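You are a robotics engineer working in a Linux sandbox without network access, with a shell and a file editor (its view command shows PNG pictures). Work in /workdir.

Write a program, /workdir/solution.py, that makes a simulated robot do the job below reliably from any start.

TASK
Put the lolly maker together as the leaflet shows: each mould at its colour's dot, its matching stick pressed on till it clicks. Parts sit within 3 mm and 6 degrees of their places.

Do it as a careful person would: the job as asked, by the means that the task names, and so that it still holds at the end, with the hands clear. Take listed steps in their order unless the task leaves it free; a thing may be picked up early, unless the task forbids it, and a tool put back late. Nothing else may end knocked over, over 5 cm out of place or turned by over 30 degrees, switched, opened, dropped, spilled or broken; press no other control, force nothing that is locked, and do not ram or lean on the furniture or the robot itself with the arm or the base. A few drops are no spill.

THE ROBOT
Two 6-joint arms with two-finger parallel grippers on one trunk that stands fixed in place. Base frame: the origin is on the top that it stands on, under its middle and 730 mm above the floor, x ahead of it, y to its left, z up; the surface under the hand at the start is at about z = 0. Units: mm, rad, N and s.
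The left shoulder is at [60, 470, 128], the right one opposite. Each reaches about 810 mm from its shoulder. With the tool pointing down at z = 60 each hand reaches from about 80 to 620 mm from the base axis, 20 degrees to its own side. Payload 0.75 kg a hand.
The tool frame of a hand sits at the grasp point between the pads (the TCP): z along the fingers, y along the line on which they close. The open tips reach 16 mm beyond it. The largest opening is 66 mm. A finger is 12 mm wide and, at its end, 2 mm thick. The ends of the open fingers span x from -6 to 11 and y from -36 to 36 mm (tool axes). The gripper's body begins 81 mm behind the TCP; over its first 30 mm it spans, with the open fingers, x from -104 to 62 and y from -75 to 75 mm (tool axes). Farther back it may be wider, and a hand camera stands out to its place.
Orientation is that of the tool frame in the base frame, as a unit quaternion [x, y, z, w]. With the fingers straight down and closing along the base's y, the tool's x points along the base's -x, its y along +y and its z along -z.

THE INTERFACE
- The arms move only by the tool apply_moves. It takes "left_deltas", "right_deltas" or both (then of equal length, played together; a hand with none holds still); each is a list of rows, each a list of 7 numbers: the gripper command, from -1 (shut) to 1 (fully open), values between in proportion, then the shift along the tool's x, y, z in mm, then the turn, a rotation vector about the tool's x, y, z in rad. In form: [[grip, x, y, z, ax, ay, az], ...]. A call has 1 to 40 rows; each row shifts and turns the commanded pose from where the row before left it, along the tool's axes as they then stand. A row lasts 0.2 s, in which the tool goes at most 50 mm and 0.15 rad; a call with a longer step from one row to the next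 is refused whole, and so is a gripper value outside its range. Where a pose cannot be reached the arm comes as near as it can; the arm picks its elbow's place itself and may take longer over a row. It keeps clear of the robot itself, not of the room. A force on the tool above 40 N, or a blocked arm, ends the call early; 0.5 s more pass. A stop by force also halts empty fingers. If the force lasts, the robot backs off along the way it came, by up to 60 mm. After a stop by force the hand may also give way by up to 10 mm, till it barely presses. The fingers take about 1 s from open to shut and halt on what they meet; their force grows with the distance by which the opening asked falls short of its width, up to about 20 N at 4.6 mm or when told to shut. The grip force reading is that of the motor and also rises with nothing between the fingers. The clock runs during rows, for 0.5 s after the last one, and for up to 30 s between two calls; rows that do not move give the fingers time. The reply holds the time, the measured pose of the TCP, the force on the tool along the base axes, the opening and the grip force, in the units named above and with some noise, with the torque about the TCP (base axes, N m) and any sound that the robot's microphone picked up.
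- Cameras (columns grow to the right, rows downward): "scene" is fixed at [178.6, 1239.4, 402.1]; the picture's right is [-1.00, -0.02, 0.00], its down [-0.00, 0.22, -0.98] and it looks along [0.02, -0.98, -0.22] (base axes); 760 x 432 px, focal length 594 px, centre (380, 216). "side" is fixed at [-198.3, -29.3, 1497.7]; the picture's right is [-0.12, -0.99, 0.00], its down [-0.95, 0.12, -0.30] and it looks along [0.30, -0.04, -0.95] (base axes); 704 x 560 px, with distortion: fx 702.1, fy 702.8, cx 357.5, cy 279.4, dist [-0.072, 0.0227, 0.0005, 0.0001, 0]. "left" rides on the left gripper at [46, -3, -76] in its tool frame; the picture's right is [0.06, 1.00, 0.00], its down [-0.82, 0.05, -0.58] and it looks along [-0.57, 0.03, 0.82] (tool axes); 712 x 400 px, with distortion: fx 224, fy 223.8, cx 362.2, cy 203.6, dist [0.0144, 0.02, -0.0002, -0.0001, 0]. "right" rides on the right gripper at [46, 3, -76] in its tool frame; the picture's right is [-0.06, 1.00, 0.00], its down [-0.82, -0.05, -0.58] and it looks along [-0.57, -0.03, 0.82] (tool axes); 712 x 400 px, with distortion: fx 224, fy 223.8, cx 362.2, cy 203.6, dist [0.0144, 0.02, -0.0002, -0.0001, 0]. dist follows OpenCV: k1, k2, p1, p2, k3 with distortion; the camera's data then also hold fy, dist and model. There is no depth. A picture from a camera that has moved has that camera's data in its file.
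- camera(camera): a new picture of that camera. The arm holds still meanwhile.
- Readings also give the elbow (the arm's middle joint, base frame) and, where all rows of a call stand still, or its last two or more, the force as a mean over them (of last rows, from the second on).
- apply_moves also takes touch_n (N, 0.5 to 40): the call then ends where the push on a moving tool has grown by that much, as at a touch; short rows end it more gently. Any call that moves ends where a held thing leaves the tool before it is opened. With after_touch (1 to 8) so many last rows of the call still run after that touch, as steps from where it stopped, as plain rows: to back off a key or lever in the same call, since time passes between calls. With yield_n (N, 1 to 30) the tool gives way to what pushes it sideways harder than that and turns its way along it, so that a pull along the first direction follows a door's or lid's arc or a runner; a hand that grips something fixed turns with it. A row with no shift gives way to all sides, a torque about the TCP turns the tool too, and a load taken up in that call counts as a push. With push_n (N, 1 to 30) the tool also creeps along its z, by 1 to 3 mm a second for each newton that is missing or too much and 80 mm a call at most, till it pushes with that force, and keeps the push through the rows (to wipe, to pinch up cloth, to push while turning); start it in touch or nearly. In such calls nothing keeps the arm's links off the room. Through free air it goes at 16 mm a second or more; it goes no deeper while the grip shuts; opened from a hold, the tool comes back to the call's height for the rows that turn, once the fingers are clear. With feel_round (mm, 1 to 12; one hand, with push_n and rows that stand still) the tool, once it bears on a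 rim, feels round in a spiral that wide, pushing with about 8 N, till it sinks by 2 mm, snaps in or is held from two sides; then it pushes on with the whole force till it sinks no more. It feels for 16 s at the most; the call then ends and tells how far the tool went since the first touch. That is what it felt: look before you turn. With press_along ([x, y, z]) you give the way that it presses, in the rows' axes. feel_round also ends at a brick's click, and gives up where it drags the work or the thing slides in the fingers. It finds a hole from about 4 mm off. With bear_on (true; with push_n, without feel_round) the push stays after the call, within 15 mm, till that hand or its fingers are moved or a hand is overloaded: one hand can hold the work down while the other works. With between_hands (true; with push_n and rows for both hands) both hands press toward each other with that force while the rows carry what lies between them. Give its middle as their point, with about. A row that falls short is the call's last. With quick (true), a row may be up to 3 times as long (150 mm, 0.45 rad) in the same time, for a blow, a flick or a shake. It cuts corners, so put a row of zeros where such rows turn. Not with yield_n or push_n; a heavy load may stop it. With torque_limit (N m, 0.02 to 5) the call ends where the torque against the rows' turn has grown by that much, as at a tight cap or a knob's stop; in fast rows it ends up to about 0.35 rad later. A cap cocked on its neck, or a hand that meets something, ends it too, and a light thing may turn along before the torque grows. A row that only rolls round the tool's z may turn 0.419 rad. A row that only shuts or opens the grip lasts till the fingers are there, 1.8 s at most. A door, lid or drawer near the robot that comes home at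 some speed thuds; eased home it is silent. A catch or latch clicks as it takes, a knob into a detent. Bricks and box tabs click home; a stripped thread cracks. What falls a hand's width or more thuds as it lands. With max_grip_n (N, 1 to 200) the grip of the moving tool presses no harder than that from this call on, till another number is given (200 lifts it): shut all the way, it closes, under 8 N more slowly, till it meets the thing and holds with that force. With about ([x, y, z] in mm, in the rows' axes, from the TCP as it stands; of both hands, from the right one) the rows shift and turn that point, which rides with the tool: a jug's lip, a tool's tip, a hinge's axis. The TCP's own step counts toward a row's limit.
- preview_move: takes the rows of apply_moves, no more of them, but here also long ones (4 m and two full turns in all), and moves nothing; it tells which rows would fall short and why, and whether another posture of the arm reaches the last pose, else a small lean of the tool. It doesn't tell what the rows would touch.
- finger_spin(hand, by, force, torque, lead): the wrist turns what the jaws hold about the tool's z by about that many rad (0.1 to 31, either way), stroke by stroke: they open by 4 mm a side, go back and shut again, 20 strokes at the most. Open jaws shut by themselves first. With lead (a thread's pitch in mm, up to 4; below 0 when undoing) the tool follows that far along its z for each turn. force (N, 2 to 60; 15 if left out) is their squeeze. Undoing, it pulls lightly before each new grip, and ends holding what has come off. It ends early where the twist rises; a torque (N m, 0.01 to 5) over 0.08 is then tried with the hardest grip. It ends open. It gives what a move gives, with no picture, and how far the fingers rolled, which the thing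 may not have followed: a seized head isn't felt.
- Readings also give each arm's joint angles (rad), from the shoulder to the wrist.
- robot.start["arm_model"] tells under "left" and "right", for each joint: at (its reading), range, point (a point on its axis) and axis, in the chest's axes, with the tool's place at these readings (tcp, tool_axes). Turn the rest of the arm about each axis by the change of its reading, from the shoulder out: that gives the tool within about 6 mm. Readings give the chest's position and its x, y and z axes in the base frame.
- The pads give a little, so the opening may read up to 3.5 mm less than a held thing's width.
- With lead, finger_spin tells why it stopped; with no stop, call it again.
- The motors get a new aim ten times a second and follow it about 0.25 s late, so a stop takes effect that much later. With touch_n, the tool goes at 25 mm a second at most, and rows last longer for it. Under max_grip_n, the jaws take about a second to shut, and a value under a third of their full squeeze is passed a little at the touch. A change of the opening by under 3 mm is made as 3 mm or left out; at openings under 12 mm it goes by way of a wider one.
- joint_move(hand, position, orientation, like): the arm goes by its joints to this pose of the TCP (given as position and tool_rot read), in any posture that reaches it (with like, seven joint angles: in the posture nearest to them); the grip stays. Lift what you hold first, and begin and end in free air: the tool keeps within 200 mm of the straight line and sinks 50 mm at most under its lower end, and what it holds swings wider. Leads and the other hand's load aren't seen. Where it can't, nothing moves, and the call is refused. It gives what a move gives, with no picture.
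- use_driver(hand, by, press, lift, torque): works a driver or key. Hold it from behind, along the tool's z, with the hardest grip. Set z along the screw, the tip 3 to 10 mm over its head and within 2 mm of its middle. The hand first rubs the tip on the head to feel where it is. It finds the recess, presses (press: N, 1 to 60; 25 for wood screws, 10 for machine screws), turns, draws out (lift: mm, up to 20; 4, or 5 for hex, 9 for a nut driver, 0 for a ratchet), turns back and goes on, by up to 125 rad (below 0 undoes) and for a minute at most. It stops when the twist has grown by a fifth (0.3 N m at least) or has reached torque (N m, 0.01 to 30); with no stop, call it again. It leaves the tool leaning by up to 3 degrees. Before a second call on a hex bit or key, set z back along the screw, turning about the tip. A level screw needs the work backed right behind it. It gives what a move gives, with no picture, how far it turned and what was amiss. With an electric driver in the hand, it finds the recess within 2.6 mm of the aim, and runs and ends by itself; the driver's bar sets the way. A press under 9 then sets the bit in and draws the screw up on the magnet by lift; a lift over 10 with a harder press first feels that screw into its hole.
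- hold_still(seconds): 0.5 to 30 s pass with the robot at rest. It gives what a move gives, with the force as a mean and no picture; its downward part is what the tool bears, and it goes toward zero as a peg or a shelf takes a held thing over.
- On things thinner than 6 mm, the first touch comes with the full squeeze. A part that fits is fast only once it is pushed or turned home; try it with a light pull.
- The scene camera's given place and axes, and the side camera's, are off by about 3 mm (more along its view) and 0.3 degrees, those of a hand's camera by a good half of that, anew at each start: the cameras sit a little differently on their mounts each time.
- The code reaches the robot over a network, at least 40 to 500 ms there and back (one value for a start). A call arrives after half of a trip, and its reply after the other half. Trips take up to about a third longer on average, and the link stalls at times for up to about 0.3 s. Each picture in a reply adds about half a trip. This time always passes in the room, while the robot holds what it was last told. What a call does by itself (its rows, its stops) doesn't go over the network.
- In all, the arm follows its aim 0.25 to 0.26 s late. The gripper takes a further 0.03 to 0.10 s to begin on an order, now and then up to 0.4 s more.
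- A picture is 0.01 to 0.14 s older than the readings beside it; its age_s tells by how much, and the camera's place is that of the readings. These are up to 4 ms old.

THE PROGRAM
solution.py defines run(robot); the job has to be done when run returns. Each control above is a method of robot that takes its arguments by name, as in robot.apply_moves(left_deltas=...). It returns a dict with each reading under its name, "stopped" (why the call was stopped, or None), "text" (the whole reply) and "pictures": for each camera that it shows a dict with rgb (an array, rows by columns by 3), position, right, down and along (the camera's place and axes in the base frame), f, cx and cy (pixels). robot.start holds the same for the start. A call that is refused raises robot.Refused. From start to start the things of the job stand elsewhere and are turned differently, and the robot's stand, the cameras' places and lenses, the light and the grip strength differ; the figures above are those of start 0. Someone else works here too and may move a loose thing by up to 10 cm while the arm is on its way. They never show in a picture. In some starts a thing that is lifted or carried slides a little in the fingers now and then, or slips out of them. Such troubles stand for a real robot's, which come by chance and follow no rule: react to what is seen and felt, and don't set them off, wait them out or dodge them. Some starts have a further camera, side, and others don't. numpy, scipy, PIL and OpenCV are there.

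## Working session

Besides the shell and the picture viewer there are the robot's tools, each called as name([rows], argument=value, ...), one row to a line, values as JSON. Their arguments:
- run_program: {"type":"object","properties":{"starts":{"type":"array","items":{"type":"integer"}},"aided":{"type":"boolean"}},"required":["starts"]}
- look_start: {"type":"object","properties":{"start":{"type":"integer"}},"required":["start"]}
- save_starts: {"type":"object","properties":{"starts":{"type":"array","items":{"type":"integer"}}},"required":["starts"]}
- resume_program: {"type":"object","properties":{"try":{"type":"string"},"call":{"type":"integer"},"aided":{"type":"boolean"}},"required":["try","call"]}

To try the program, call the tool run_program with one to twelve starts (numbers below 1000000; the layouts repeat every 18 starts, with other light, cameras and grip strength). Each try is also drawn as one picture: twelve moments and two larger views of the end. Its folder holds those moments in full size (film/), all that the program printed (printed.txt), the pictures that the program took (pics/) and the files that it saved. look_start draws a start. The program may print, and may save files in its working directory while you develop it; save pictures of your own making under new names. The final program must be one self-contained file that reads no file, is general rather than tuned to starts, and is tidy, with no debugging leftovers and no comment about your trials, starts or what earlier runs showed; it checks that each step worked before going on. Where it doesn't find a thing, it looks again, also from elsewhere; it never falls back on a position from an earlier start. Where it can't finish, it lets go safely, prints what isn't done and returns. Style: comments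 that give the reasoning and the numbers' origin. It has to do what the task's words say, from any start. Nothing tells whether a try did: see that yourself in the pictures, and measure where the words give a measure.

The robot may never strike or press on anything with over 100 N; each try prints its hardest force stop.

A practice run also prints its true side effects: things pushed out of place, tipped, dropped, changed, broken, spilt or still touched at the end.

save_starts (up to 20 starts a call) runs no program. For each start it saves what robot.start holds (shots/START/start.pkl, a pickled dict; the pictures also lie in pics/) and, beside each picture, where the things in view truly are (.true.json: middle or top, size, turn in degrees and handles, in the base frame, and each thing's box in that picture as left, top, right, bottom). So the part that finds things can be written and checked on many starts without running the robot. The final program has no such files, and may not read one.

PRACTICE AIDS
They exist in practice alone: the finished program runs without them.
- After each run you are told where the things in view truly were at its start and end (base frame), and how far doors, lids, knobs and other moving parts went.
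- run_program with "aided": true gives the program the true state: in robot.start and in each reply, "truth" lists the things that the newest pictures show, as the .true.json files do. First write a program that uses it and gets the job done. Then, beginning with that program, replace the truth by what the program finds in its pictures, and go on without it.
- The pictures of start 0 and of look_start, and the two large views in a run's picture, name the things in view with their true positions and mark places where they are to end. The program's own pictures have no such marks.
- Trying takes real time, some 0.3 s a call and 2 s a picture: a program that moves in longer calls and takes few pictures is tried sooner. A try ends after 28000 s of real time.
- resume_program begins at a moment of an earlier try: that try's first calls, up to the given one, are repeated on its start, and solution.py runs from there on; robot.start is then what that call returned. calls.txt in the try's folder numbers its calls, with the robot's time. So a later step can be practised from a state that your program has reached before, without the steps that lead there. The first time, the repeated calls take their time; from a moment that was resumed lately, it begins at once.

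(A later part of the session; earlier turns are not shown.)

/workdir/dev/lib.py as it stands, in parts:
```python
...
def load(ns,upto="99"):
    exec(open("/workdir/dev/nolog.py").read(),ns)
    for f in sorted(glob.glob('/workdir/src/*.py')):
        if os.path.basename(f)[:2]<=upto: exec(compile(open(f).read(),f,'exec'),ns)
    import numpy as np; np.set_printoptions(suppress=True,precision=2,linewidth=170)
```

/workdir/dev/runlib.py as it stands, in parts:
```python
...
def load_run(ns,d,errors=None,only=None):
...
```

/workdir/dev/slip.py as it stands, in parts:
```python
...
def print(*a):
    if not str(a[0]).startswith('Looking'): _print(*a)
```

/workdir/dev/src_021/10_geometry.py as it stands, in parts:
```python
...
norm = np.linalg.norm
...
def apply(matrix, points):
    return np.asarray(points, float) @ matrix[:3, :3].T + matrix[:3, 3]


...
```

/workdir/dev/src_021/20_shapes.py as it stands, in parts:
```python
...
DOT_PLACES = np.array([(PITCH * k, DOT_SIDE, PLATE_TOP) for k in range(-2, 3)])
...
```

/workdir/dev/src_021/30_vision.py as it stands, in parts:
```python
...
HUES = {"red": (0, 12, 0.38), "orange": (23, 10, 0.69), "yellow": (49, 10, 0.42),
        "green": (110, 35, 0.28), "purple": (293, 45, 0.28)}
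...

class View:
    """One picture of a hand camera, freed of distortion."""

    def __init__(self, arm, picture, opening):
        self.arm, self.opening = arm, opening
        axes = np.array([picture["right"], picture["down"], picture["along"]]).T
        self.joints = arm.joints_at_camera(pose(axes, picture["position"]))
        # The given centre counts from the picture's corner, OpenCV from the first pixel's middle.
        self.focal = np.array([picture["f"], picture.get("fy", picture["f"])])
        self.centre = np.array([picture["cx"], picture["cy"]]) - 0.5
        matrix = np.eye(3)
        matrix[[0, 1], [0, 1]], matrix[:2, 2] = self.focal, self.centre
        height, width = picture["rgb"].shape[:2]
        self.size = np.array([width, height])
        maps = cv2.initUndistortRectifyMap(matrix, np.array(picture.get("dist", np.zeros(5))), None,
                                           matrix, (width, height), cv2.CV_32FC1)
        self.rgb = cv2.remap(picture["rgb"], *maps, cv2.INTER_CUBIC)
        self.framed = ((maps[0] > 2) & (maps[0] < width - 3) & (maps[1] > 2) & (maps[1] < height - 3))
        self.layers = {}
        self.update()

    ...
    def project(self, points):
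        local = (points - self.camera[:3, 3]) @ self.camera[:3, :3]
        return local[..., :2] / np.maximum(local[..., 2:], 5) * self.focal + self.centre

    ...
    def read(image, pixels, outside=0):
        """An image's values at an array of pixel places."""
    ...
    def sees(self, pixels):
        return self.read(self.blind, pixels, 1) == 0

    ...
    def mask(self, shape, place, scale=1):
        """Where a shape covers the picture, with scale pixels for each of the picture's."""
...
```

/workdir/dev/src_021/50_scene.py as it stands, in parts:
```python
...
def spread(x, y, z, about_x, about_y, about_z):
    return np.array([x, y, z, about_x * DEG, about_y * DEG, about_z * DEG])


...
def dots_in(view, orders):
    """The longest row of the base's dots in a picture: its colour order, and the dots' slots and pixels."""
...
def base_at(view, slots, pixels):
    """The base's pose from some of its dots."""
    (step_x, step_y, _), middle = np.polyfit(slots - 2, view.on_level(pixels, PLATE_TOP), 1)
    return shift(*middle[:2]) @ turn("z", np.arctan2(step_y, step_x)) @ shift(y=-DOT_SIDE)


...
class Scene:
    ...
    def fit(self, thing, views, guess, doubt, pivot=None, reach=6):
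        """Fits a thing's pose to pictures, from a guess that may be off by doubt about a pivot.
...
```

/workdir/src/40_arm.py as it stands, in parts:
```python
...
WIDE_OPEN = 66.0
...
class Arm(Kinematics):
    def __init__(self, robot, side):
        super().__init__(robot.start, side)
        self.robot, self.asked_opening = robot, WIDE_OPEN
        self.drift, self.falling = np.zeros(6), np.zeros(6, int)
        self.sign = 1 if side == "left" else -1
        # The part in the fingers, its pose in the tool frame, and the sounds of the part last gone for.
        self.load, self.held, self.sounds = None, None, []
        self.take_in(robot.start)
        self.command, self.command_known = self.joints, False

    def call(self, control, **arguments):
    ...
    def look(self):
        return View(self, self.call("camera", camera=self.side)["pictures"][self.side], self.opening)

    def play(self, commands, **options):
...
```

```bash
cd /workdir; python dev/sum.py 022 2>&1 | cut -c1-900 | grep -A1 -E "start(69|64|76)"; python dev/sum.py 022 2>&1 | grep "=>" | cut -c1-60; cat dev/ins.py
```

```text
022_start64 888  f:Lx15 rm:Lx0 om:Lx30@>Ry0 ym:Ly15 gm:Ly30 pm:Lx0@>Ry0 rs:Rby135@>Ly70>Lx0 os:Ry63>Rx0 ys:Rby75@>Ry63>Rx0 gs:Ry90 !!608 the arm is in its own way!! gs:Rby90@>Ry77>Rx0 ps:Rby105@>Ry77>Rx0 i i i i i 
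   => snaps 5 worst 2.2/2   The lolly maker is put together.
--
022_start69 1033  f:Lx0@>Rx0 rm:Lx0 om:Ly15 ym:Ry30 !!234 the yellow mould isn't where it was expected!! ym:Ry30 !!291 the yellow mould isn't where it was expected!! ym:Ly30 gm:Lx0@>Ry0 pm:Lx0@>Ry0 rs:Ry75@>Ry63>Rx0 os:Ry63>Rx0 ys:Ry70 !!663 the yellow stick isn't where it was expected!! ys:Ry70 !!720 the yellow stick isn't where it was expected!! ys:Ry70 !!786 the yellow stick doesn't sit in the fingers as it did!! ys:Ry70 !!875 the yellow stick doesn't sit in the fingers as it did!! ys:Ry70 ys:Rby75@>Ry57 
   => snaps 2 worst 293.0/117 ['yellow stick 171.1/108', 'green stick 186.9/108', 'purple stick 293.0/117']  
--
022_start76 898  f:Lx0@>Rx0 rm:Lx0 om:Ly15<2.3,5.9>>Ry0 ym:Ly30 gm:Lx0@>Ry0 pm:Lx0@>Ry0 rs:Rby120@>Ly70>Rx0 os:Rby120@>Ry57>Rx0 ys:Rby105@>Ry63>Rx0 gs:Rby90@>Ry77>Rx0 ps:Rby105@>Ry70>Rx0 i i i i i 
   => snaps 5 worst 2.4/3   The lolly maker is put together.
   => snaps 5 worst 1.7/2   The lolly maker is put together.
   => snaps 5 worst 1.5/3   The lolly maker is put together.
   => snaps 5 worst 2.0/1   The lolly maker is put together.
   => snaps 5 worst 1.5/3   The lolly maker is put together.
   => snaps 5 worst 2.2/2   The lolly maker is put together.
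   => snaps 5 worst 1.0/1   The lolly maker is put together.
   => snaps 5 worst 2.0/4   The lolly maker is put together.
   => snaps 2 worst 293.0/117 ['yellow stick 171.1/108', 'gr
   => snaps 5 worst 2.1/1   The lolly maker is put together.
   => snaps 5 worst 2.4/3   The lolly maker is put together.
   => snaps 5 worst 1.7/2   The lolly maker is put together.
   => snaps 5 worst 1.7/2   The lolly maker is put together.
# ins.py run first last [draw]: log of fits/legs between call indices; overlays into v/t.png
import sys; sys.path.insert(0,'dev'); import lib,runlib,truth,draw,pickle; lib.load(globals(),'55')
d=sys.argv[1]; lo,hi=int(sys.argv[2]),int(sys.argv[3]); mode=sys.argv[4] if len(sys.argv)>4 else ''
log,arms,views=runlib.load_run(globals(),d,only=range(lo,hi+1))
notes=pickle.load(open(d+'/notes.pkl','rb'))
sc=Scene(); sc.set_order(tuple(HUES)); TH={t.name:t for t in [sc.base,sc.frame,sc.holders]+sc.moulds+sc.sticks}
sv=[n for n in notes if n[0]=='survey'][0]
for k,p in sv[1].items(): TH[k].place=p
G=truth.gauge(globals(),list(TH.values()),truth.truths(globals(),log,sv[2]))
np.set_printoptions(precision=1); tiles=[]; ev=[]
for kind,w,i in notes:
    if not lo<=i<=hi+1: continue
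    if kind=='fit':
        name,guess,place,n,share,vn=w; th=TH[name]; m=th.shape.middle
        if vn<i-2 or n==0: continue
        T=truth.truths(globals(),log[vn:vn+1]); dd=difference(place,guess)
        ev.append((vn,f"fit {name} n{n} sh{share:.2f} moved {norm(apply(place,m)-apply(guess,m)):.1f}/{norm(dd[3:])/DEG:.1f} z{place[2,3]:.1f} "+(truth.err(globals(),th,place,G@T[name]) if name in T else '')))
        if 'd' in mode and vn in views:
            t=draw.crop(globals(),views[vn],[th],apply(place,m),*((356,130,1.0) if th.kind in('frame','base') and 'w' in mode else (178,130,1.2) if 'w' not in mode else (356,130,1.0)),places=[place])
            cv2.putText(t,f'{vn} {name}',(5,15),0,.5,(255,255,0),1); tiles.append(t)
    elif kind=='leg': ev.append((i-.5,'LEG %s %s %s %s'%w[:4]))
    elif kind not in('cal','survey'): ev.append((i-.5,kind+' '+' '.join(str(x) for x in w)))
if 'm' in mode:
    for i in range(lo,min(hi+1,len(log))):
        name,kw,r=log[i]
        if name in('apply_moves','joint_move'):
            s=kw.get('hand') or ('left' if 'left_deltas' in kw else 'right')
            if 'refused' in r: ev.append((i,str(r))); continue
            q=np.delete(r[s+'_joint angles'],2)*([-1,1,1,-1,1,-1] if s=='left' else 1)
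            ev.append((i,f"  {s[0]} rows{len(kw.get(s+'_deltas',[]))} {arms[s].tool(q)[:3,3]} F{np.array(r[s+'_ft_force']).round()} o{r[s+'_opening']} g{r[s+'_grasp_force']} {r['stopped'] or ''} {[v for k,v in r.items() if 'sound' in k or 'hear' in k] or ''}"))
for i,t in sorted(ev,key=lambda e:e[0]): print(int(i+.5),t)
if tiles:
    c=2 if 'w' in mode else 3
    while len(tiles)%c: tiles.append(0*tiles[0])
    cv2.imwrite('v/t.png',np.vstack([np.hstack(tiles[i:i+c]) for i in range(0,len(tiles),c)])[...,::-1])
```

```bash
cd /workdir && python dev/ins.py runs/022_start69 205 300 d | cut -c1-200; cp v/t.png v/t1.png; python dev/ins.py runs/022_start69 645 790 d | grep -v "again\|settle" | cut -c1-200
```

```text
204 fit orange mould n99 sh0.94 moved 0.4/0.7 z98.9 0.3,-0.0,-1.1 ax0.8 ro1.4
204 fit base n13 sh1.00 moved 1.1/0.6 z-0.6 0.9,1.1,-0.6 ax0.0 ro0.5
204 fit red mould n35 sh1.00 moved 0.9/1.0 z17.5 0.5,0.3,1.5 ax3.0 ro2.2
207 settle 1 [[0.4, 0.7, -2.2]]
207 fit orange mould n99 sh0.85 moved 0.3/0.5 z72.3 0.6,0.1,-0.7 ax1.0 ro1.2
207 fit base n12 sh1.00 moved 1.1/0.4 z-0.6 1.0,1.1,-0.6 ax0.0 ro0.4
207 fit red mould n52 sh1.00 moved 2.1/1.4 z16.0 0.6,-0.0,-0.0 ax2.6 ro1.7
209 settle 0 [[0.3, 0.3, 0.6]]
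221 short 0.2 [  6.1 -12.1  14.5]
224 fit orange mould n54 sh0.93 moved 3.0/3.9 z16.8 -0.9,2.4,0.8 ax2.6 ro3.2
225 seated 1.8 3.5
225 LEG yellow mould Ry30 7.8 True
227 fit yellow mould n89 sh0.60 moved 7.3/2.9 z-4.3 -0.0,4.4,-4.4 ax2.9 ro0.8
231 settle 2 [[0.6, 0.7, -1.0]]
231 fit yellow mould n130 sh0.31 moved 1.1/0.5 z-3.3 0.2,4.2,-3.3 ax2.5 ro1.1
234 setback the yellow mould isn't where it was expected
284 again purple stick 353 0.96
284 again green stick 383 0.93
284 again yellow stick 392 0.97
284 again orange stick 222 0.98
284 again red stick 287 0.94
284 again purple mould 265 0.99
284 again green mould 299 1.0
284 again orange mould 178 0.84
284 again red mould 123 0.92
284 found yellow mould 5 0.82
284 missing []
284 LEG yellow mould Ry30 8.8 True
286 fit yellow mould n93 sh0.60 moved 7.1/1.0 z-4.7 0.4,4.0,-4.7 ax1.2 ro1.2
288 settle 0 [[-0.6, 0.3, -2.2]]
288 fit yellow mould n130 sh0.36 moved 1.0/0.7 z-3.8 0.4,4.0,-3.8 ax1.8 ro0.8
291 setback the yellow mould isn't where it was expected
644 fit orange stick n39 sh0.74 moved 0.5/1.0 z109.4 0.5,0.2,0.4 ax2.3 ro1.7
644 fit base n120 sh1.00 moved 0.3/0.0 z-0.3 1.2,0.1,-0.3 ax0.0 ro0.1
652 press True -1.5 [0.2 1.6 2. ] [ 4.1  6.  14.3]
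655 fit orange stick n40 sh0.93 moved 1.4/1.7 z100.0 -0.8,0.7,2.0 ax1.9 ro2.3
656 seated 2.9 2.2
656 LEG yellow stick Ry70 20.0 True
657 fit yellow stick n97 sh0.60 moved 6.8/1.4 z21.7 -1.2,-2.8,0.2 ax1.3 ro0.4
660 fit yellow stick n99 sh0.55 moved 0.8/1.1 z21.5 -1.5,-3.5,0.1 ax0.6 ro0.8
663 setback the yellow stick isn't where it was expected
713 found yellow stick 3 0.97
713 missing []
713 LEG yellow stick Ry70 20.2 True
715 fit yellow stick n90 sh0.61 moved 8.1/3.9 z19.8 -2.8,-7.3,-1.7 ax3.5 ro1.3
717 fit yellow stick n104 sh0.55 moved 1.9/1.6 z20.2 -2.4,-5.5,-1.3 ax1.9 ro1.0
720 setback the yellow stick isn't where it was expected
770 found yellow stick 3 0.97
770 missing []
770 LEG yellow stick Ry70 22.6 True
772 fit yellow stick n127 sh0.87 moved 1.3/1.7 z21.5 -0.5,-1.1,-0.0 ax1.7 ro0.3
775 fit yellow stick n167 sh0.84 moved 0.6/1.1 z20.9 -0.5,-1.3,-0.6 ax0.6 ro0.6
783 fit yellow stick n171 sh0.89 moved 0.3/0.4 z100.5 -0.7,-1.3,0.1 ax0.7 ro0.6
785 fit yellow stick n166 sh0.30 moved 2.5/3.4 z206.0 0.3,5.2,1.0 ax1.9 ro1.0
786 setback the yellow stick doesn't sit in the fingers as it did
```

View /workdir/v/t1.png

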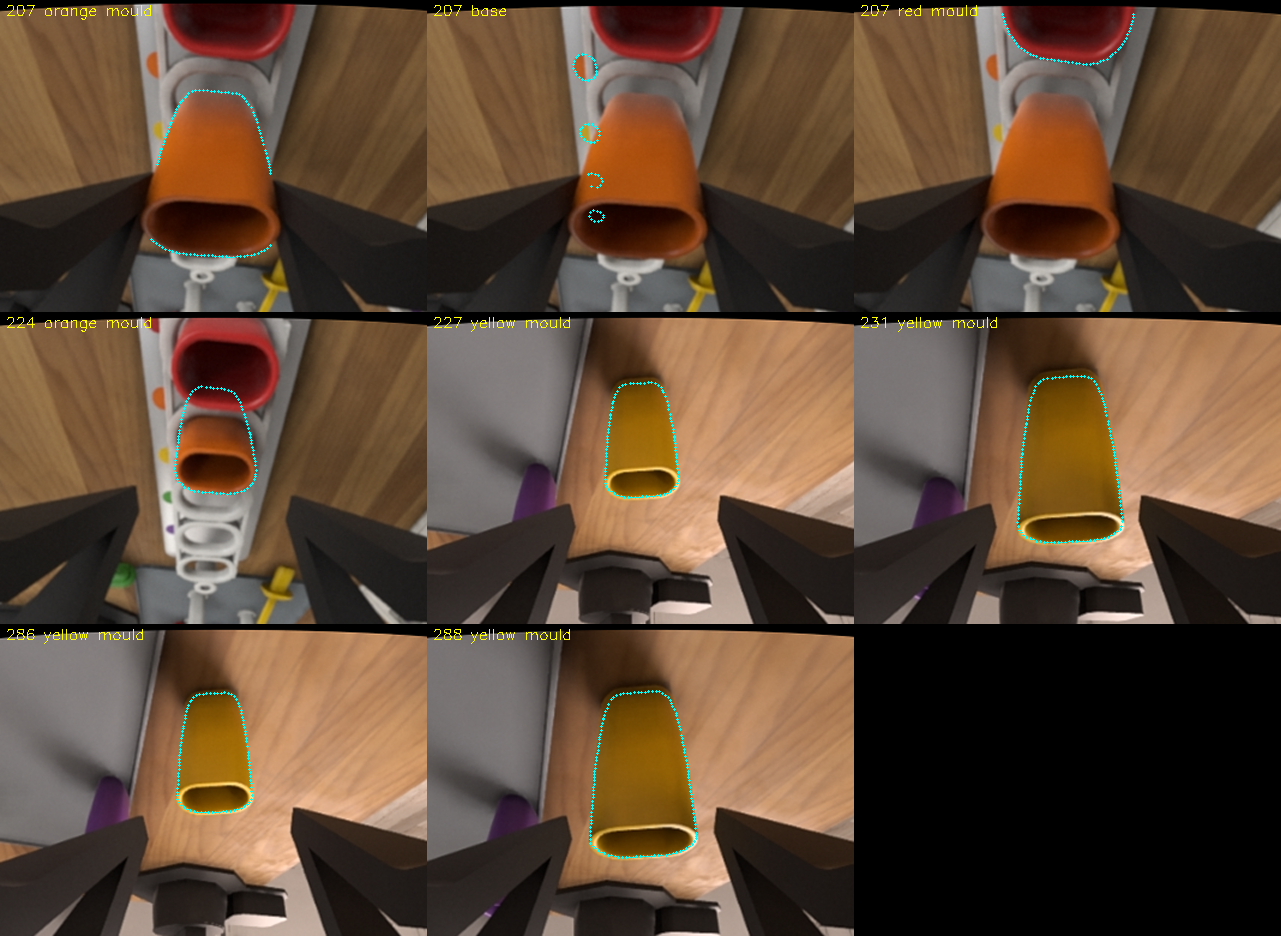

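View /workdir/v/t.png

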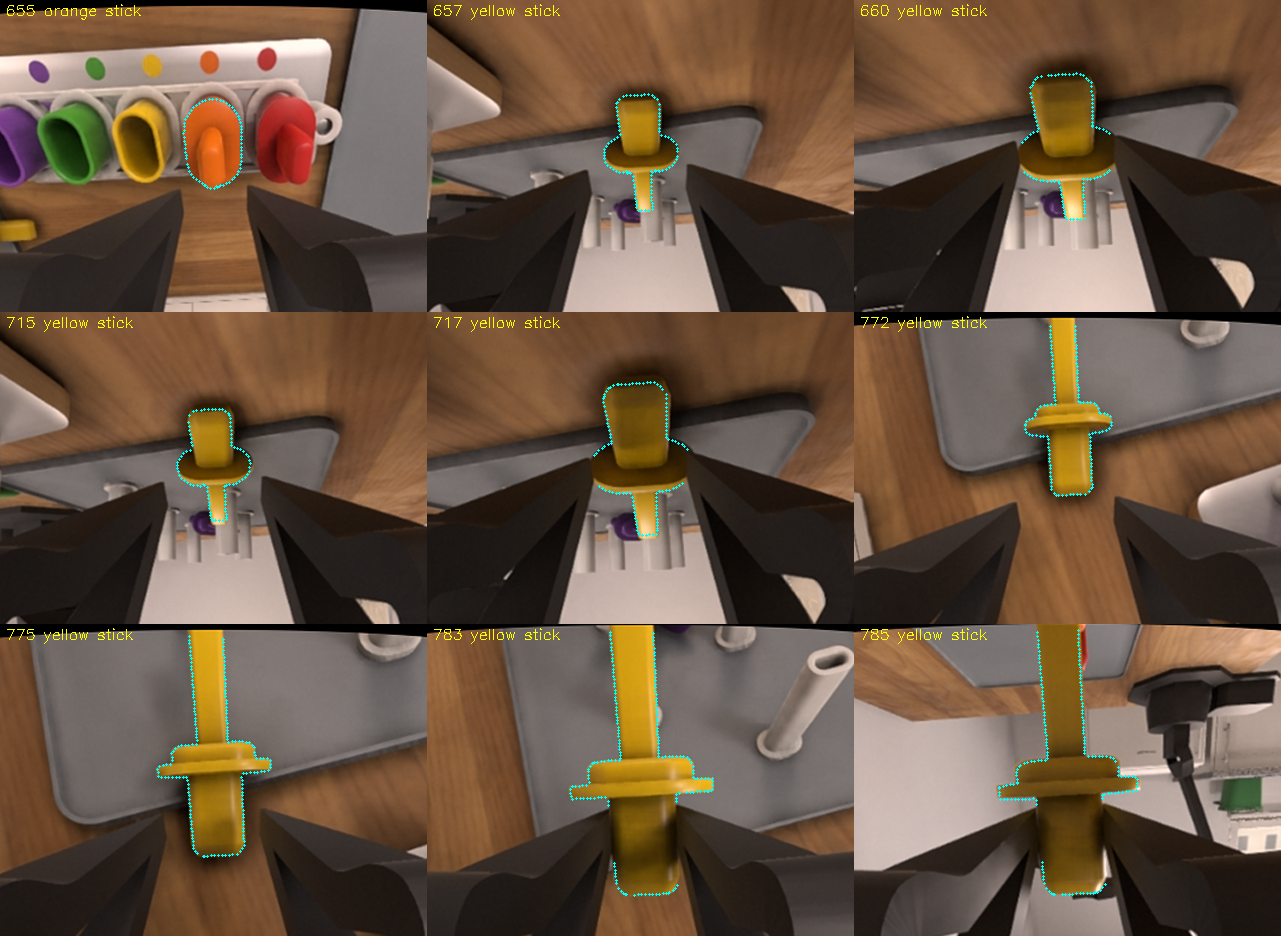

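```bash
cd /workdir && df -h . | tail -1; ls runs | awk -F_ '{print $1}' | sort | uniq -c | tr '\n' ' '; cat dev/runlib.py dev/truth.py; ls runs/022_start69/pics | wc -l; ls shots | wc -l
```

```text
/dev/vda        252G   11G   71G  13% /
      1 002       2 003       1 004       2 005       2 006       1 007      12 008       2 009       1 010       1 011       2 012       6 013       4 014       7 015       7 016       4 017      10 018       1 019      12 020      12 021      12 022 # helpers to replay a recorded run offline
import pickle,glob,cv2,numpy as np,os
def load_run(ns,d,errors=None,only=None):
    log=pickle.load(open(d+'/calls.pkl','rb'))
    start=log[0][2]
    arms={s:ns['Kinematics'](start,s) for s in('left','right')}
    if errors is None and os.path.exists(d+'/notes.pkl'):
        for n in pickle.load(open(d+'/notes.pkl','rb')):
            if n[0]=='cal': errors=n[1]
    if errors:
        for s in arms: arms[s].set_errors(errors[s].copy())
    views={}; files={s:[f for f in sorted(glob.glob(f'{d}/pics/*_{s}.png'),key=lambda f:int(os.path.basename(f).split('_')[0])) if not os.path.basename(f).startswith('000')] for s in arms}
    op={}
    for i,(name,kw,r) in enumerate(log):
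        for s in arms: op[s]=r.get(s+'_opening',op.get(s))
        if name=='camera' and kw['camera'] in arms:
            s=kw['camera']; f=files[s].pop(0)
            if only is not None and i not in only: continue
            p=dict(r['pictures'][s]); p['rgb']=cv2.imread(f)[...,::-1].copy()
            v=ns['View'](arms[s],p,op[s]); v.n=i; v.file=f; views[i]=v
    return log,arms,views
import numpy as np
def true_pose(ns,t):
    """pose of our origin from a truth entry"""
    n=t['name']; sh,tu=ns['shift'],ns['turn']; D=np.pi/180
    off={'stick':-10,'mould':41,'frame':16,'base':32}
    k=[k for k in off if k in n and 'tray' not in n]
    if not k: return None,None
    k=k[0]
    col=[c for c in ns['HUES'] if c in n]
    return (f'{col[0]} {k}' if col else k), sh(*t['centre'])@tu('z',t['yaw']*D)@tu('y',t.get('tilt',0)*D)@sh(z=-off[k])
def truths(ns,log,upto=None):
    T={}
    for name,kw,r in log[:upto]:
        for t in r.get('truth',[]) or []:
            n,p=true_pose(ns,t)
            T[n or t['name']]=p if n else t
    return T
def err(ns,thing,place,true):
    if place is None: return 'NONE'
    m=thing.shape.middle; d=ns['apply'](place,m)-ns['apply'](true,m)
    ax=np.degrees(np.arccos(np.clip(place[:3,2]@true[:3,2],-1,1)))
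    ro=np.degrees(np.arccos(np.clip(abs(place[:3,1]@true[:3,1]),0,1)))
    return f'{d[0]:.1f},{d[1]:.1f},{d[2]:.1f} ax{ax:.1f} ro{ro:.1f}'
def gauge(ns,things,T):
    ap=ns['apply']; ok=[t for t in things if t.place is not None and t.name in T]
    A=np.array([ap(t.place,t.shape.middle) for t in ok]); B=np.array([ap(T[t.name],t.shape.middle) for t in ok])
    s=ns['least_squares'](lambda x:(ap(ns['flat_pose'](*x),B)-A)[:,:2].ravel(),np.zeros(3),loss='cauchy')
    return ns['flat_pose'](*s.x)
def report(ns,things,T):
    G=gauge(ns,things,T); out=[]
    for t in things:
        if t.place is None: out.append(t.name+':NONE'); continue
        true=G@T[t.name]; m=t.shape.middle; d=np.linalg.norm(ns['apply'](t.place,m)-ns['apply'](true,m))
        ax=np.degrees(np.arccos(np.clip(t.place[:3,2]@true[:3,2],-1,1))); ro=np.degrees(np.arccos(np.clip(abs(t.place[:3,1]@true[:3,1]),0,1)))
        out.append(f'{t.name[0]}{t.kind[0]}:{d:.1f}/{max(ax,ro):.0f}')
    return ' '.join(out)
636
18
```

```bash
cd /workdir && cat > dev/c1.py <<'E'
# colour samples per run and camera
import sys,glob,pickle; sys.path.insert(0,'dev'); import lib,runlib; lib.load(globals(),'50')
rng=np.random.default_rng(0)
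for d in sys.argv[1:]:
    notes=pickle.load(open(d+'/notes.pkl','rb'))
    sv=[n for n in notes if n[0]=='survey']
    if not sv: continue
    sv=sv[0]
    fits=[n[1] for n in notes if n[0]=='fit' and n[1][3]>60 and n[1][4]>0.28]
    need=set(range(sv[2]))|{f[5] for f in fits}
    log,arms,views=runlib.load_run(globals(),d,only=need)
    sc=Scene(); TH={t.name:t for t in [sc.base,sc.frame,sc.holders]+sc.moulds+sc.sticks}
    out=[]
    def samp(v,tag,mask,n=300):
        px=v.rgb[(mask>0)&(v.blind==0)]
        if len(px)>5: out.append((v.arm.side,tag,v.n,px[rng.integers(len(px),size=min(n,len(px)))]))
    for name,guess,place,n,share,vn in fits:
        if vn in views and TH[name].kind in('mould','stick'):
            v=views[vn]; samp(v,name,cv2.erode(v.mask(TH[name].shape,place)[0],np.ones((5,5),np.uint8)))
    cal=[n[2] for n in notes if n[0]=='cal'][0]
    for i,v in views.items():
        if i<sv[2]:
            samp(v,'all' if i<cal else 'all2',1-v.blind,3000)
            order,slots,pixels=dots_in(v,[sc.order])
            if len(slots)>2:
                for s,p in zip(slots,pixels):
                    m=np.zeros_like(v.blind); cv2.circle(m,tuple(np.round(p).astype(int).tolist()),2,1,-1); samp(v,'dot '+order[s],m)
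                b=base_at(v,slots,pixels)
                pts=apply(b,np.vstack([DOT_PLACES+[22,0,0],DOT_PLACES+[0,25,0],DOT_PLACES+[0,50,0]])); px=v.project(pts); ok=v.sees(px)
                out.append((v.arm.side,'plate',v.n,v.read(v.rgb,px)[ok]))
    pickle.dump(out,open('/tmp/col_'+d.split('/')[1]+'.pkl','wb'))
E
ls -d runs/01[5-8]_* runs/02[0-2]_* > /tmp/rl.txt; wc -l /tmp/rl.txt; (python dev/c1.py $(sed -n 'p;n' /tmp/rl.txt) & python dev/c1.py $(sed -n 'n;p' /tmp/rl.txt); wait) 2>&1 | tail; ls /tmp/col_* | wc -l
```

```text
64 /tmp/rl.txt
64
```

```bash
cd /workdir && cat > dev/c2.py <<'E'
import glob,pickle,numpy as np,cv2
D={}
for f in sorted(glob.glob('/tmp/col_*.pkl')):
    st=int(f.split('start')[1][:-4])
    for side,tag,n,px in pickle.load(open(f,'rb')):
        D.setdefault((st,side),{}).setdefault(tag,[]).append(px)
def hsv(px):
    h=cv2.cvtColor(px.reshape(1,-1,3).astype(np.float32),cv2.COLOR_RGB2HSV)[0]; h[:,0]=np.where(h[:,0]>335,h[:,0]-360,h[:,0]); return h
def get(k,*tags):
    l=[p for t in tags for p in D[k].get(t,[])]; return np.vstack(l).astype(float) if l else None
def grey(px):
    g=np.ones(3)
    for _ in range(6):
        q=px*g; mx=q.max(1); s=1-q.min(1)/np.maximum(mx,1)
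        ok=(s<0.2)&(mx>70)&(px.max(1)<250); m=np.median(px[ok]/px[ok][:,1:2],axis=0); g=1/m
    return g
if __name__=='__main__':
    rows=[]
    for k in D:
        f=lambda *t:(np.median(hsv(get(k,*t))[:,0]) if get(k,*t) is not None else np.nan)
        pl=get(k,'plate'); pl=pl[(pl.max(1)<250)&(pl.max(1)>60)]; pl=np.median(pl/pl[:,1:2],axis=0)
        g=1/grey(get(k,'all','all2'))
        y=get(k,'yellow mould','yellow stick'); yp=np.percentile(hsv(y)[:,0],[5,50,95]) if y is not None else [np.nan]*3
        rows.append((yp[1],f'{k[0]:3d}{k[1][0]} Y {yp[0]:.0f} {yp[1]:.0f} {yp[2]:.0f} dots r{f("dot red"):.0f} o{f("dot orange"):.0f} y{f("dot yellow"):.0f} g{f("dot green"):.0f} p{f("dot purple"):.0f} O{f("orange mould","orange stick"):.0f} plate {pl[0]:.2f} {pl[2]:.2f} grey {g[0]:.2f} {g[2]:.2f}'))
    rows=[r for r in rows if r[0]==r[0]]; rows.sort()
    for r in rows[:14]+rows[14:-8:8]+rows[-8:]: print(r[1])
    print(len(rows))
E
python dev/c2.py
```

```text
 69r Y 37 42 43 dots r2 o21 y43 g101 p288 O20 plate 1.11 0.96 grey 1.11 0.95
 29r Y 37 43 45 dots r1 o22 y44 g103 p283 O21 plate 1.07 0.97 grey 1.08 0.96
 38r Y 34 44 47 dots r2 o24 y47 g104 p283 O22 plate 1.04 0.96 grey 1.05 0.96
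 30r Y 39 44 48 dots r1 o24 y49 g104 p282 O22 plate 1.05 0.98 grey 1.05 0.97
  8r Y 39 44 48 dots r1 o24 y48 g107 p276 O22 plate 1.02 0.99 grey 1.02 0.99
 44r Y 39 44 48 dots r0 o24 y48 g107 p275 O22 plate 1.02 1.00 grey 1.02 1.00
 32r Y 40 44 47 dots r1 o23 y47 g106 p278 O22 plate 1.03 0.99 grey 1.03 0.99
 14r Y 40 44 46 dots r1 o23 y46 g106 p278 O22 plate 1.04 0.99 grey 1.04 0.99
 17r Y 40 44 46 dots r2 o23 y47 g105 p280 O22 plate 1.03 0.96 grey 1.03 0.96
  5r Y 41 44 48 dots r0 o24 y48 g108 p275 O22 plate 1.01 1.01 grey 1.01 1.00
 51l Y 38 44 47 dots r1 o23 y45 g103 p284 O21 plate 1.08 0.96 grey 1.06 0.97
 56r Y 40 45 47 dots r1 o24 y48 g106 p279 O22 plate 1.02 0.98 grey 1.03 0.97
 39r Y 42 45 47 dots r0 o22 y47 g108 p274 O21 plate 1.02 1.01 grey 1.03 1.00
 53r Y 41 45 48 dots r1 o24 y49 g107 p277 O23 plate 1.01 0.97 grey 1.01 0.96
 49r Y 39 45 48 dots r2 o25 y48 g104 p281 O22 plate 1.03 0.96 grey 1.03 0.96
 16r Y 42 45 48 dots r1 o24 y48 g106 p279 O23 plate 1.02 0.97 grey 1.03 0.97
 81r Y 41 46 49 dots r2 o24 y48 g107 p275 O23 plate 1.01 0.97 grey 1.01 0.96
 51r Y 42 47 49 dots r1 o24 y49 g109 p273 O23 plate 0.99 0.99 grey 0.99 0.99
 64r Y 42 47 49 dots r0 o25 y50 g109 p274 O23 plate 0.99 1.00 grey 0.99 1.00
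 81l Y 42 48 49 dots r2 o22 y46 g105 p278 O22 plate 1.02 0.95 grey 1.02 0.95
 41r Y 44 48 53 dots r-1 o25 y51 g111 p269 O23 plate 0.97 1.03 grey 0.97 1.03
 42l Y 42 48 50 dots r0 o25 y50 g111 p270 O24 plate 0.98 1.01 grey 0.97 1.02
 37r Y 43 49 51 dots r-1 o25 y50 g112 p268 O23 plate 0.96 1.04 grey 0.97 1.03
 11l Y 45 49 50 dots r-0 o26 y51 g111 p270 O24 plate 0.99 1.01 grey 0.98 1.01
  4r Y 45 50 51 dots r-1 o25 y51 g113 p267 O24 plate 0.95 1.03 grey 0.96 1.02
 46l Y 41 50 52 dots r-1 o24 y51 g113 p266 O22 plate 0.97 1.05 grey 0.96 1.06
 35l Y 46 50 266 dots r-1 o25 y51 g114 p265 O24 plate 0.96 1.03 grey 0.95 1.02
 37l Y 45 50 52 dots r-1 o25 y51 g112 p268 O23 plate 0.97 1.02 grey 0.96 1.03
 53l Y 44 51 265 dots r0 o25 y51 g109 p272 O24 plate 0.99 0.99 grey 0.97 1.01
 68l Y 46 51 52 dots r-0 o26 y52 g112 p267 O24 plate 0.96 1.02 grey 0.95 1.03
  6l Y 43 51 53 dots r-1 o25 y53 g116 p262 O24 plate 0.94 1.04 grey 0.93 1.05
 10l Y 43 52 55 dots r-0 o27 y54 g113 p266 O24 plate 0.94 1.03 grey 0.93 1.03
 63l Y 46 52 54 dots r1 o24 y51 g112 p266 O24 plate 0.96 0.99 grey 0.95 1.01
110
```

```bash
cd /workdir && cat > dev/c3.py <<'E'
import sys; sys.path.insert(0,'dev'); from c2 import *
def tint(px):
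    t=np.ones(3); px=px[(px.max(1)>70)&(px.max(1)<250)]
    for _ in range(4):
        q=px/t; ok=q.min(1)>0.8*q.max(1)
        if ok.sum()<5: return np.full(3,np.nan)
        t=np.median(px[ok]/px[ok][:,1:2],axis=0)
    return t
dev=[];T={}
for k in D:
    ts=np.array([tint(p.astype(float)) for p in D[k]['all']+D[k].get('all2',[])]); m=np.nanmedian(ts,axis=0); T[k]=m
    dev.append(np.r_[np.nanmax(np.abs(ts-m),axis=0)[[0,2]],np.nanstd(ts,axis=0)[[0,2]],(ts[0]-m)[[0,2]],(np.nanmedian(ts[:5],axis=0)-m)[[0,2]],np.isnan(ts[:,0]).sum()])
np.set_printoptions(precision=3,suppress=True,linewidth=150)
print('per picture: maxdev, std, first, first5, nan'); print(np.nanpercentile(dev,[0,50,100],axis=0))
for norm in(0,1):
    print('normalised' if norm else 'raw')
    for c in('red','orange','yellow','green','purple','wood'):
        R=[]
        for k in D:
            px=get(k,c+' mould',c+' stick') if c!='wood' else get(k,'all')
            if px is None: continue
            h=hsv(px/(T[k] if norm else 1)); h=h[h[:,2]>24]
            if c=='wood': h=h[(h[:,0]>10)&(h[:,0]<48)&(h[:,1]>0.3)&(h[:,1]<0.75)&(h[:,2]>45)]
            R.append(np.r_[np.percentile(h[:,0],[5,15,50,85,95]),np.percentile(h[:,1],[5,15,50,85,95])*100])
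        R=np.array(R); print(f'{c:7s}',' '.join(f'{a:.0f}..{b:.0f}' for a,b in zip(*np.percentile(R[:,:5],[1,99],axis=0))),'| sat',' '.join(f'{a:.0f}..{b:.0f}' for a,b in zip(*np.percentile(R[:,5:],[1,99],axis=0))))
pickle.dump(T,open('/tmp/tints.pkl','wb'))
E
python dev/c3.py
```

```text
per picture: maxdev, std, first, first5, nan
[[ 0.018  0.019  0.008  0.009 -0.003 -0.023 -0.006 -0.021  0.   ]
 [ 0.036  0.034  0.013  0.014  0.008 -0.005  0.007 -0.006  0.   ]
 [ 0.104  0.111  0.025  0.024  0.024  0.002  0.031  0.004  0.   ]]
raw
red     -3..1 -2..1 -1..2 0..4 1..186 | sat 19..65 52..71 64..79 72..95 76..100
orange  11..20 16..22 21..24 22..27 23..96 | sat 51..74 60..82 78..92 84..100 88..100
yellow  37..46 40..49 43..52 45..54 45..246 | sat 30..78 64..85 78..94 85..100 89..100
green   24..109 99..111 102..114 104..118 105..124 | sat 32..54 42..60 56..67 61..84 65..90
purple  49..280 263..282 266..285 269..293 272..300 | sat 9..50 41..54 50..60 55..76 59..84
wood    25..31 26..33 28..35 30..37 31..38 | sat 33..46 37..51 42..55 46..58 49..61
normalised
red     -3..0 -1..1 0..2 1..3 1..180 | sat 10..64 54..70 66..78 73..95 77..100
orange  10..19 16..21 22..23 23..26 24..105 | sat 52..74 61..83 78..92 84..100 88..100
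yellow  39..45 42..47 45..50 47..53 48..249 | sat 32..77 63..85 80..94 86..100 90..100
green   24..106 102..108 106..110 108..113 110..116 | sat 32..53 44..59 57..67 62..83 66..90
purple  202..272 269..274 272..278 275..290 278..303 | sat 5..48 43..53 52..60 56..76 59..84
wood    27..28 28..30 31..32 33..34 33..35 | sat 36..44 41..47 48..51 51..54 53..57
```

```bash
cd /workdir && python - <<'E'
import sys; sys.path.insert(0,'dev'); from sub import sub
sub('src/30_vision.py',('''class View:
    """One picture of a hand camera, freed of distortion."""

    def __init__(self, arm, picture, opening):''','''def colour_cast(rgb):
    """The red, green and blue of what is white or grey in a picture, as shares of the green."""
    pixels, cast = rgb[::4, ::4].reshape(-1, 3).astype(float), np.ones(3)
    pixels = pixels[(pixels.max(1) > 70) & (pixels.max(1) < 250)]
    for _ in range(4):
        # A cast makes up to 15 % between the channels; wood has 35 % and more.
        grey = pixels[np.min(pixels / cast, axis=1) > 0.8 * np.max(pixels / cast, axis=1)]
        if len(grey):
            cast = np.median(grey / grey[:, 1:2], axis=0)
    return cast


class View:
    """One picture of a hand camera, freed of distortion and of its colour cast."""

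    def __init__(self, arm, picture, opening, cast):'''),
('''        self.rgb = cv2.remap(picture["rgb"], *maps, cv2.INTER_CUBIC)''','''        self.rgb = cv2.transform(cv2.remap(picture["rgb"], *maps, cv2.INTER_CUBIC), np.diag(1 / cast))'''))
sub('src/40_arm.py',('''        return View(self, self.call("camera", camera=self.side)["pictures"][self.side], self.opening)
''','''        picture = self.call("camera", camera=self.side)["pictures"][self.side]
        # The first pictures look down on the trays, the base and the leaflet, which are grey and white.
        if len(self.casts) < 20:
            self.casts.append(colour_cast(picture["rgb"]))
        return View(self, picture, self.opening, np.median(self.casts, axis=0))
'''),('''        self.robot, self.asked_opening = robot, WIDE_OPEN
''','''        self.robot, self.asked_opening, self.casts = robot, WIDE_OPEN, []
'''))
sub('dev/runlib.py',('''    op={}
''','''    op={}
    cf=d+'/casts.pkl'
    if not os.path.exists(cf): pickle.dump({s:np.median([ns['colour_cast'](cv2.imread(f)[...,::-1]) for f in files[s][:20]] or [np.ones(3)],axis=0) for s in arms},open(cf,'wb'))
    casts=pickle.load(open(cf,'rb')) if ns.get('BALANCE',1) else {s:np.ones(3) for s in arms}
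'''),("ns['View'](arms[s],p,op[s])","ns['View'](arms[s],p,op[s],casts[s])"))
E
grep -n "View(" dev/*.py | grep -v "^dev/src" | head; cat > dev/c4.py <<'E'
# refit single-view fits with and without balance, several yellow bands
import sys,glob,pickle; sys.path.insert(0,'dev'); import lib,runlib,truth; lib.load(globals(),'50')
out=[]
for d in sys.argv[2:]:
    notes=pickle.load(open(d+'/notes.pkl','rb'))
    fits=[n[1] for n in notes if n[0]=='fit' and n[1][3]>45 and n[1][4]>0.28 and n[1][0].split()[0] in('yellow','orange','red')]
    fits=list({(f[0],f[5]):f for f in fits}.values())
    res={}
    for var,(BALANCE,yb) in enumerate(((0,(49,10,.42)),(1,(49,10,.42)),(1,(48,10,.42)),(1,(47,10,.5)))):
        HUES['yellow']=yb
        if var<2: log,arms,views=runlib.load_run(globals(),d,only={f[5] for f in fits})
        sc=Scene(); TH={t.name:t for t in sc.moulds+sc.sticks}
        for name,guess,place,n,share,vn in fits:
            if vn not in views or (var>1 and 'yellow' not in name): continue
            v=views[vn]; v.layers={}; th=TH[name]
            p,k,sh=sc.fit(th,[v],place,spread(2,2,2,3,3,3),reach=6)
            if abs(k-n)<0.2*n: res.setdefault((d,name,vn),{})[var]=(sh,norm(apply(p,th.shape.middle)-apply(place,th.shape.middle)))
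            v.layers={}
    out.append(res)
pickle.dump(out,open(sys.argv[1],'wb'))
E
ls -d runs/018_start{29,30,38,32} runs/02[0-2]_* 2>/dev/null > /tmp/rl.txt; wc -l /tmp/rl.txt; time (python dev/c4.py /tmp/ca.pkl $(sed -n 'p;n' /tmp/rl.txt) & python dev/c4.py /tmp/cb.pkl $(sed -n 'n;p' /tmp/rl.txt); wait) 2>&1 | tail
```

```text
dev/shapefit.py:7:def mk(e): return View(arms[e['hand']],e['reply']['pictures'][e['hand']],66)
40 /tmp/rl.txt
real	2m9.215s
user	3m59.527s
sys	0m5.456s
```

```bash
cd /workdir && cat > dev/c5.py <<'E'
import pickle,numpy as np
R={k:v for f in('/tmp/ca.pkl','/tmp/cb.pkl') for r in pickle.load(open(f,'rb')) for k,v in r.items()}
np.set_printoptions(precision=2,suppress=True,linewidth=150)
for name in('yellow mould','yellow stick','orange mould','orange stick','red mould','red stick'):
    nv=4 if 'yellow' in name else 2
    A=np.array([[v[i] for i in range(nv)] for k,v in R.items() if k[1]==name and len(v)==nv])
    print(name,len(A))
    for i in range(nv): print('   ',i,np.percentile(A[:,i,0],[0,1,5,20,50]),'moved',np.percentile(A[:,i,1],[50,95,100]))
for k,v in R.items():
    if 1 in v and v[1][0]<0.55 and 0 in v: print(k,[round(x[0],2) for x in v.values()])
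E
python dev/c5.py
```

```text
yellow mould 368
    0 [0.26 0.53 0.63 0.83 0.95] moved [0.14 1.52 3.73]
    1 [0.26 0.57 0.65 0.85 0.95] moved [0.19 1.72 3.74]
    2 [0.26 0.57 0.65 0.86 0.95] moved [0.2  1.8  3.74]
    3 [0.28 0.56 0.66 0.85 0.95] moved [0.27 1.75 3.75]
yellow stick 500
    0 [0.28 0.32 0.49 0.83 0.94] moved [0.13 0.87 3.06]
    1 [0.26 0.32 0.57 0.84 0.94] moved [0.22 1.13 7.45]
    2 [0.26 0.33 0.58 0.85 0.94] moved [0.22 1.18 7.81]
    3 [0.25 0.32 0.58 0.81 0.95] moved [0.26 1.15 7.8 ]
orange mould 388
    0 [0.3  0.41 0.62 0.79 0.95] moved [0.12 1.2  3.91]
    1 [0.3  0.43 0.61 0.82 0.95] moved [0.21 1.46 3.83]
orange stick 476
    0 [0.27 0.31 0.42 0.86 0.94] moved [0.13 1.1  2.11]
    1 [0.26 0.31 0.42 0.87 0.94] moved [0.2  1.08 2.25]
red mould 437
    0 [0.43 0.57 0.68 0.89 0.98] moved [0.13 1.01 2.35]
    1 [0.42 0.57 0.68 0.89 0.98] moved [0.21 1.09 2.4 ]
red stick 535
    0 [0.25 0.29 0.46 0.88 0.95] moved [0.1  0.78 4.19]
    1 [0.24 0.28 0.47 0.88 0.95] moved [0.12 0.78 4.17]
('runs/018_start29', 'yellow mould', 71) [0.26, 0.26, 0.26, 0.28]
('runs/018_start32', 'red stick', 51) [0.49, 0.47]
('runs/020_start34', 'orange stick', 69) [0.32, 0.31]
('runs/020_start34', 'orange stick', 67) [0.34, 0.33]
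('runs/020_start34', 'orange stick', 65) [0.31, 0.34]
('runs/020_start40', 'red mould', 57) [0.54, 0.54]
('runs/020_start42', 'red stick', 65) [0.3, 0.3]
('runs/020_start42', 'red stick', 69) [0.33, 0.3]
('runs/020_start42', 'orange stick', 65) [0.31, 0.31]
('runs/020_start44', 'red stick', 72) [0.33, 0.32]
('runs/020_start44', 'red stick', 70) [0.32, 0.34]
('runs/020_start44', 'red stick', 64) [0.5, 0.51]
('runs/020_start44', 'orange stick', 74) [0.37, 0.36]
('runs/020_start44', 'orange stick', 72) [0.49, 0.46]
('runs/020_start44', 'orange stick', 70) [0.47, 0.47]
('runs/020_start44', 'orange stick', 76) [0.37, 0.34]
('runs/020_start44', 'yellow stick', 62) [0.32, 0.32, 0.32, 0.32]
('runs/020_start44', 'yellow stick', 76) [0.44, 0.44, 0.44, 0.46]
('runs/020_start46', 'yellow stick', 59) [0.4, 0.38, 0.38, 0.39]
('runs/020_start46', 'yellow stick', 61) [0.44, 0.42, 0.4, 0.41]
('runs/021_start41', 'orange stick', 68) [0.39, 0.35]
('runs/021_start41', 'orange stick', 66) [0.31, 0.31]
('runs/021_start41', 'yellow stick', 62) [0.37, 0.39, 0.39, 0.39]
('runs/021_start48', 'red stick', 67) [0.32, 0.32]
('runs/021_start48', 'red stick', 65) [0.38, 0.38]
('runs/021_start48', 'yellow stick', 59) [0.34, 0.34, 0.34, 0.34]
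('runs/021_start52', 'orange stick', 67) [0.28, 0.28]
('runs/021_start55', 'yellow stick', 63) [0.39, 0.39, 0.39, 0.41]
('runs/021_start55', 'yellow stick', 59) [0.32, 0.34, 0.34, 0.34]
('runs/021_start59', 'orange stick', 66) [0.39, 0.37]
('runs/021_start59', 'orange stick', 62) [0.31, 0.26]
('runs/022_start42', 'red stick', 65) [0.32, 0.31]
('runs/022_start42', 'red stick', 67) [0.28, 0.28]
('runs/022_start42', 'red stick', 61) [0.34, 0.38]
('runs/022_start54', 'orange stick', 62) [0.45, 0.44]
('runs/022_start54', 'yellow stick', 72) [0.32, 0.32, 0.34, 0.32]
('runs/022_start64', 'yellow stick', 59) [0.39, 0.41, 0.41, 0.42]
('runs/022_start64', 'yellow stick', 61) [0.47, 0.46, 0.44, 0.43]
('runs/022_start68', 'red stick', 63) [0.34, 0.37]
('runs/022_start68', 'red stick', 51) [0.45, 0.49]
('runs/022_start73', 'yellow stick', 66) [0.33, 0.33, 0.33, 0.32]
('runs/022_start73', 'yellow stick', 64) [0.3, 0.3, 0.3, 0.3]
('runs/022_start73', 'yellow stick', 70) [0.33, 0.33, 0.33, 0.32]
('runs/022_start73', 'yellow stick', 60) [0.28, 0.28, 0.28]
('runs/022_start77', 'orange mould', 79) [0.49, 0.48]
('runs/018_start38', 'red stick', 69) [0.28, 0.27]
('runs/018_start38', 'orange stick', 69) [0.36, 0.4]
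('runs/018_start38', 'yellow stick', 500) [0.48, 0.49, 0.49, 0.5]
('runs/020_start39', 'red stick', 51) [0.44, 0.45]
('runs/020_start39', 'red stick', 67) [0.27, 0.28]
('runs/020_start39', 'red stick', 53) [0.47, 0.47]
('runs/020_start39', 'orange stick', 53) [0.53, 0.53]
('runs/020_start41', 'red stick', 62) [0.48, 0.46]
('runs/020_start41', 'orange stick', 502) [0.61, 0.55]
('runs/020_start41', 'orange stick', 650) [0.46, 0.44]
('runs/020_start41', 'orange stick', 648) [0.38, 0.39]
('runs/020_start41', 'orange stick', 646) [0.36, 0.37]
('runs/020_start41', 'orange stick', 698) [0.42, 0.42]
('runs/020_start41', 'orange mould', 762) [0.35, 0.33]
('runs/020_start41', 'orange stick', 831) [0.45, 0.42]
('runs/020_start41', 'orange stick', 833) [0.42, 0.42]
('runs/020_start41', 'orange stick', 856) [0.3, 0.36]
('runs/020_start41', 'orange stick', 829) [0.5, 0.52]
('runs/020_start41', 'orange mould', 833) [0.53, 0.48]
('runs/020_start41', 'orange stick', 883) [0.32, 0.32]
('runs/020_start41', 'orange mould', 947) [0.34, 0.34]
('runs/020_start41', 'orange stick', 950) [0.46, 0.46]
('runs/020_start41', 'orange mould', 1206) [0.3, 0.3]
('runs/020_start45', 'red stick', 69) [0.42, 0.43]
('runs/020_start45', 'red stick', 63) [0.31, 0.31]
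('runs/020_start45', 'yellow stick', 73) [0.33, 0.31, 0.31, 0.25]
('runs/020_start50', 'red mould', 55) [0.43, 0.42]
('runs/020_start50', 'red stick', 63) [0.33, 0.33]
('runs/020_start50', 'red stick', 51) [0.41, 0.41]
('runs/020_start53', 'red stick', 63) [0.32, 0.31]
('runs/020_start53', 'red stick', 53) [0.5, 0.52]
('runs/020_start53', 'orange stick', 69) [0.32, 0.32]
('runs/020_start53', 'orange stick', 67) [0.34, 0.33]
('runs/020_start53', 'orange stick', 63) [0.3, 0.3]
('runs/020_start53', 'orange stick', 71) [0.4, 0.4]
('runs/020_start53', 'orange stick', 61) [0.41, 0.41]
('runs/020_start53', 'yellow stick', 63) [0.28, 0.26, 0.26, 0.26]
('runs/020_start53', 'yellow stick', 65) [0.31, 0.33, 0.33, 0.3]
('runs/021_start49', 'orange mould', 78) [0.46, 0.43]
('runs/021_start54', 'yellow stick', 57) [0.31, 0.32, 0.32, 0.33]
('runs/021_start56', 'orange stick', 63) [0.42, 0.38]
('runs/021_start60', 'red stick', 69) [0.25, 0.24]
('runs/021_start63', 'red stick', 63) [0.29, 0.32]
('runs/021_start63', 'yellow stick', 71) [0.36, 0.33, 0.33, 0.3]
('runs/021_start63', 'yellow stick', 59) [0.48, 0.49, 0.49, 0.48]
('runs/021_start63', 'yellow stick', 69) [0.46, 0.43, 0.43, 0.46]
('runs/021_start63', 'yellow stick', 67) [0.37, 0.39, 0.39]
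('runs/022_start49', 'orange mould', 78) [0.41, 0.43]
('runs/022_start62', 'red stick', 64) [0.33, 0.31]
('runs/022_start65', 'red stick', 70) [0.38, 0.37]
('runs/022_start65', 'red stick', 54) [0.26, 0.27]
('runs/022_start69', 'red stick', 67) [0.32, 0.26]
('runs/022_start69', 'yellow stick', 63) [0.67, 0.52, 0.58, 0.55]
('runs/022_start69', 'yellow mould', 275) [0.54, 0.53, 0.55, 0.57]
('runs/022_start69', 'yellow mould', 332) [0.51, 0.55, 0.58, 0.58]
('runs/022_start76', 'orange stick', 63) [0.27, 0.28]
('runs/022_start76', 'yellow stick', 59) [0.5, 0.39, 0.38, 0.39]
('runs/022_start81', 'red stick', 69) [0.45, 0.43]
('runs/022_start81', 'red stick', 63) [0.3, 0.32]
```

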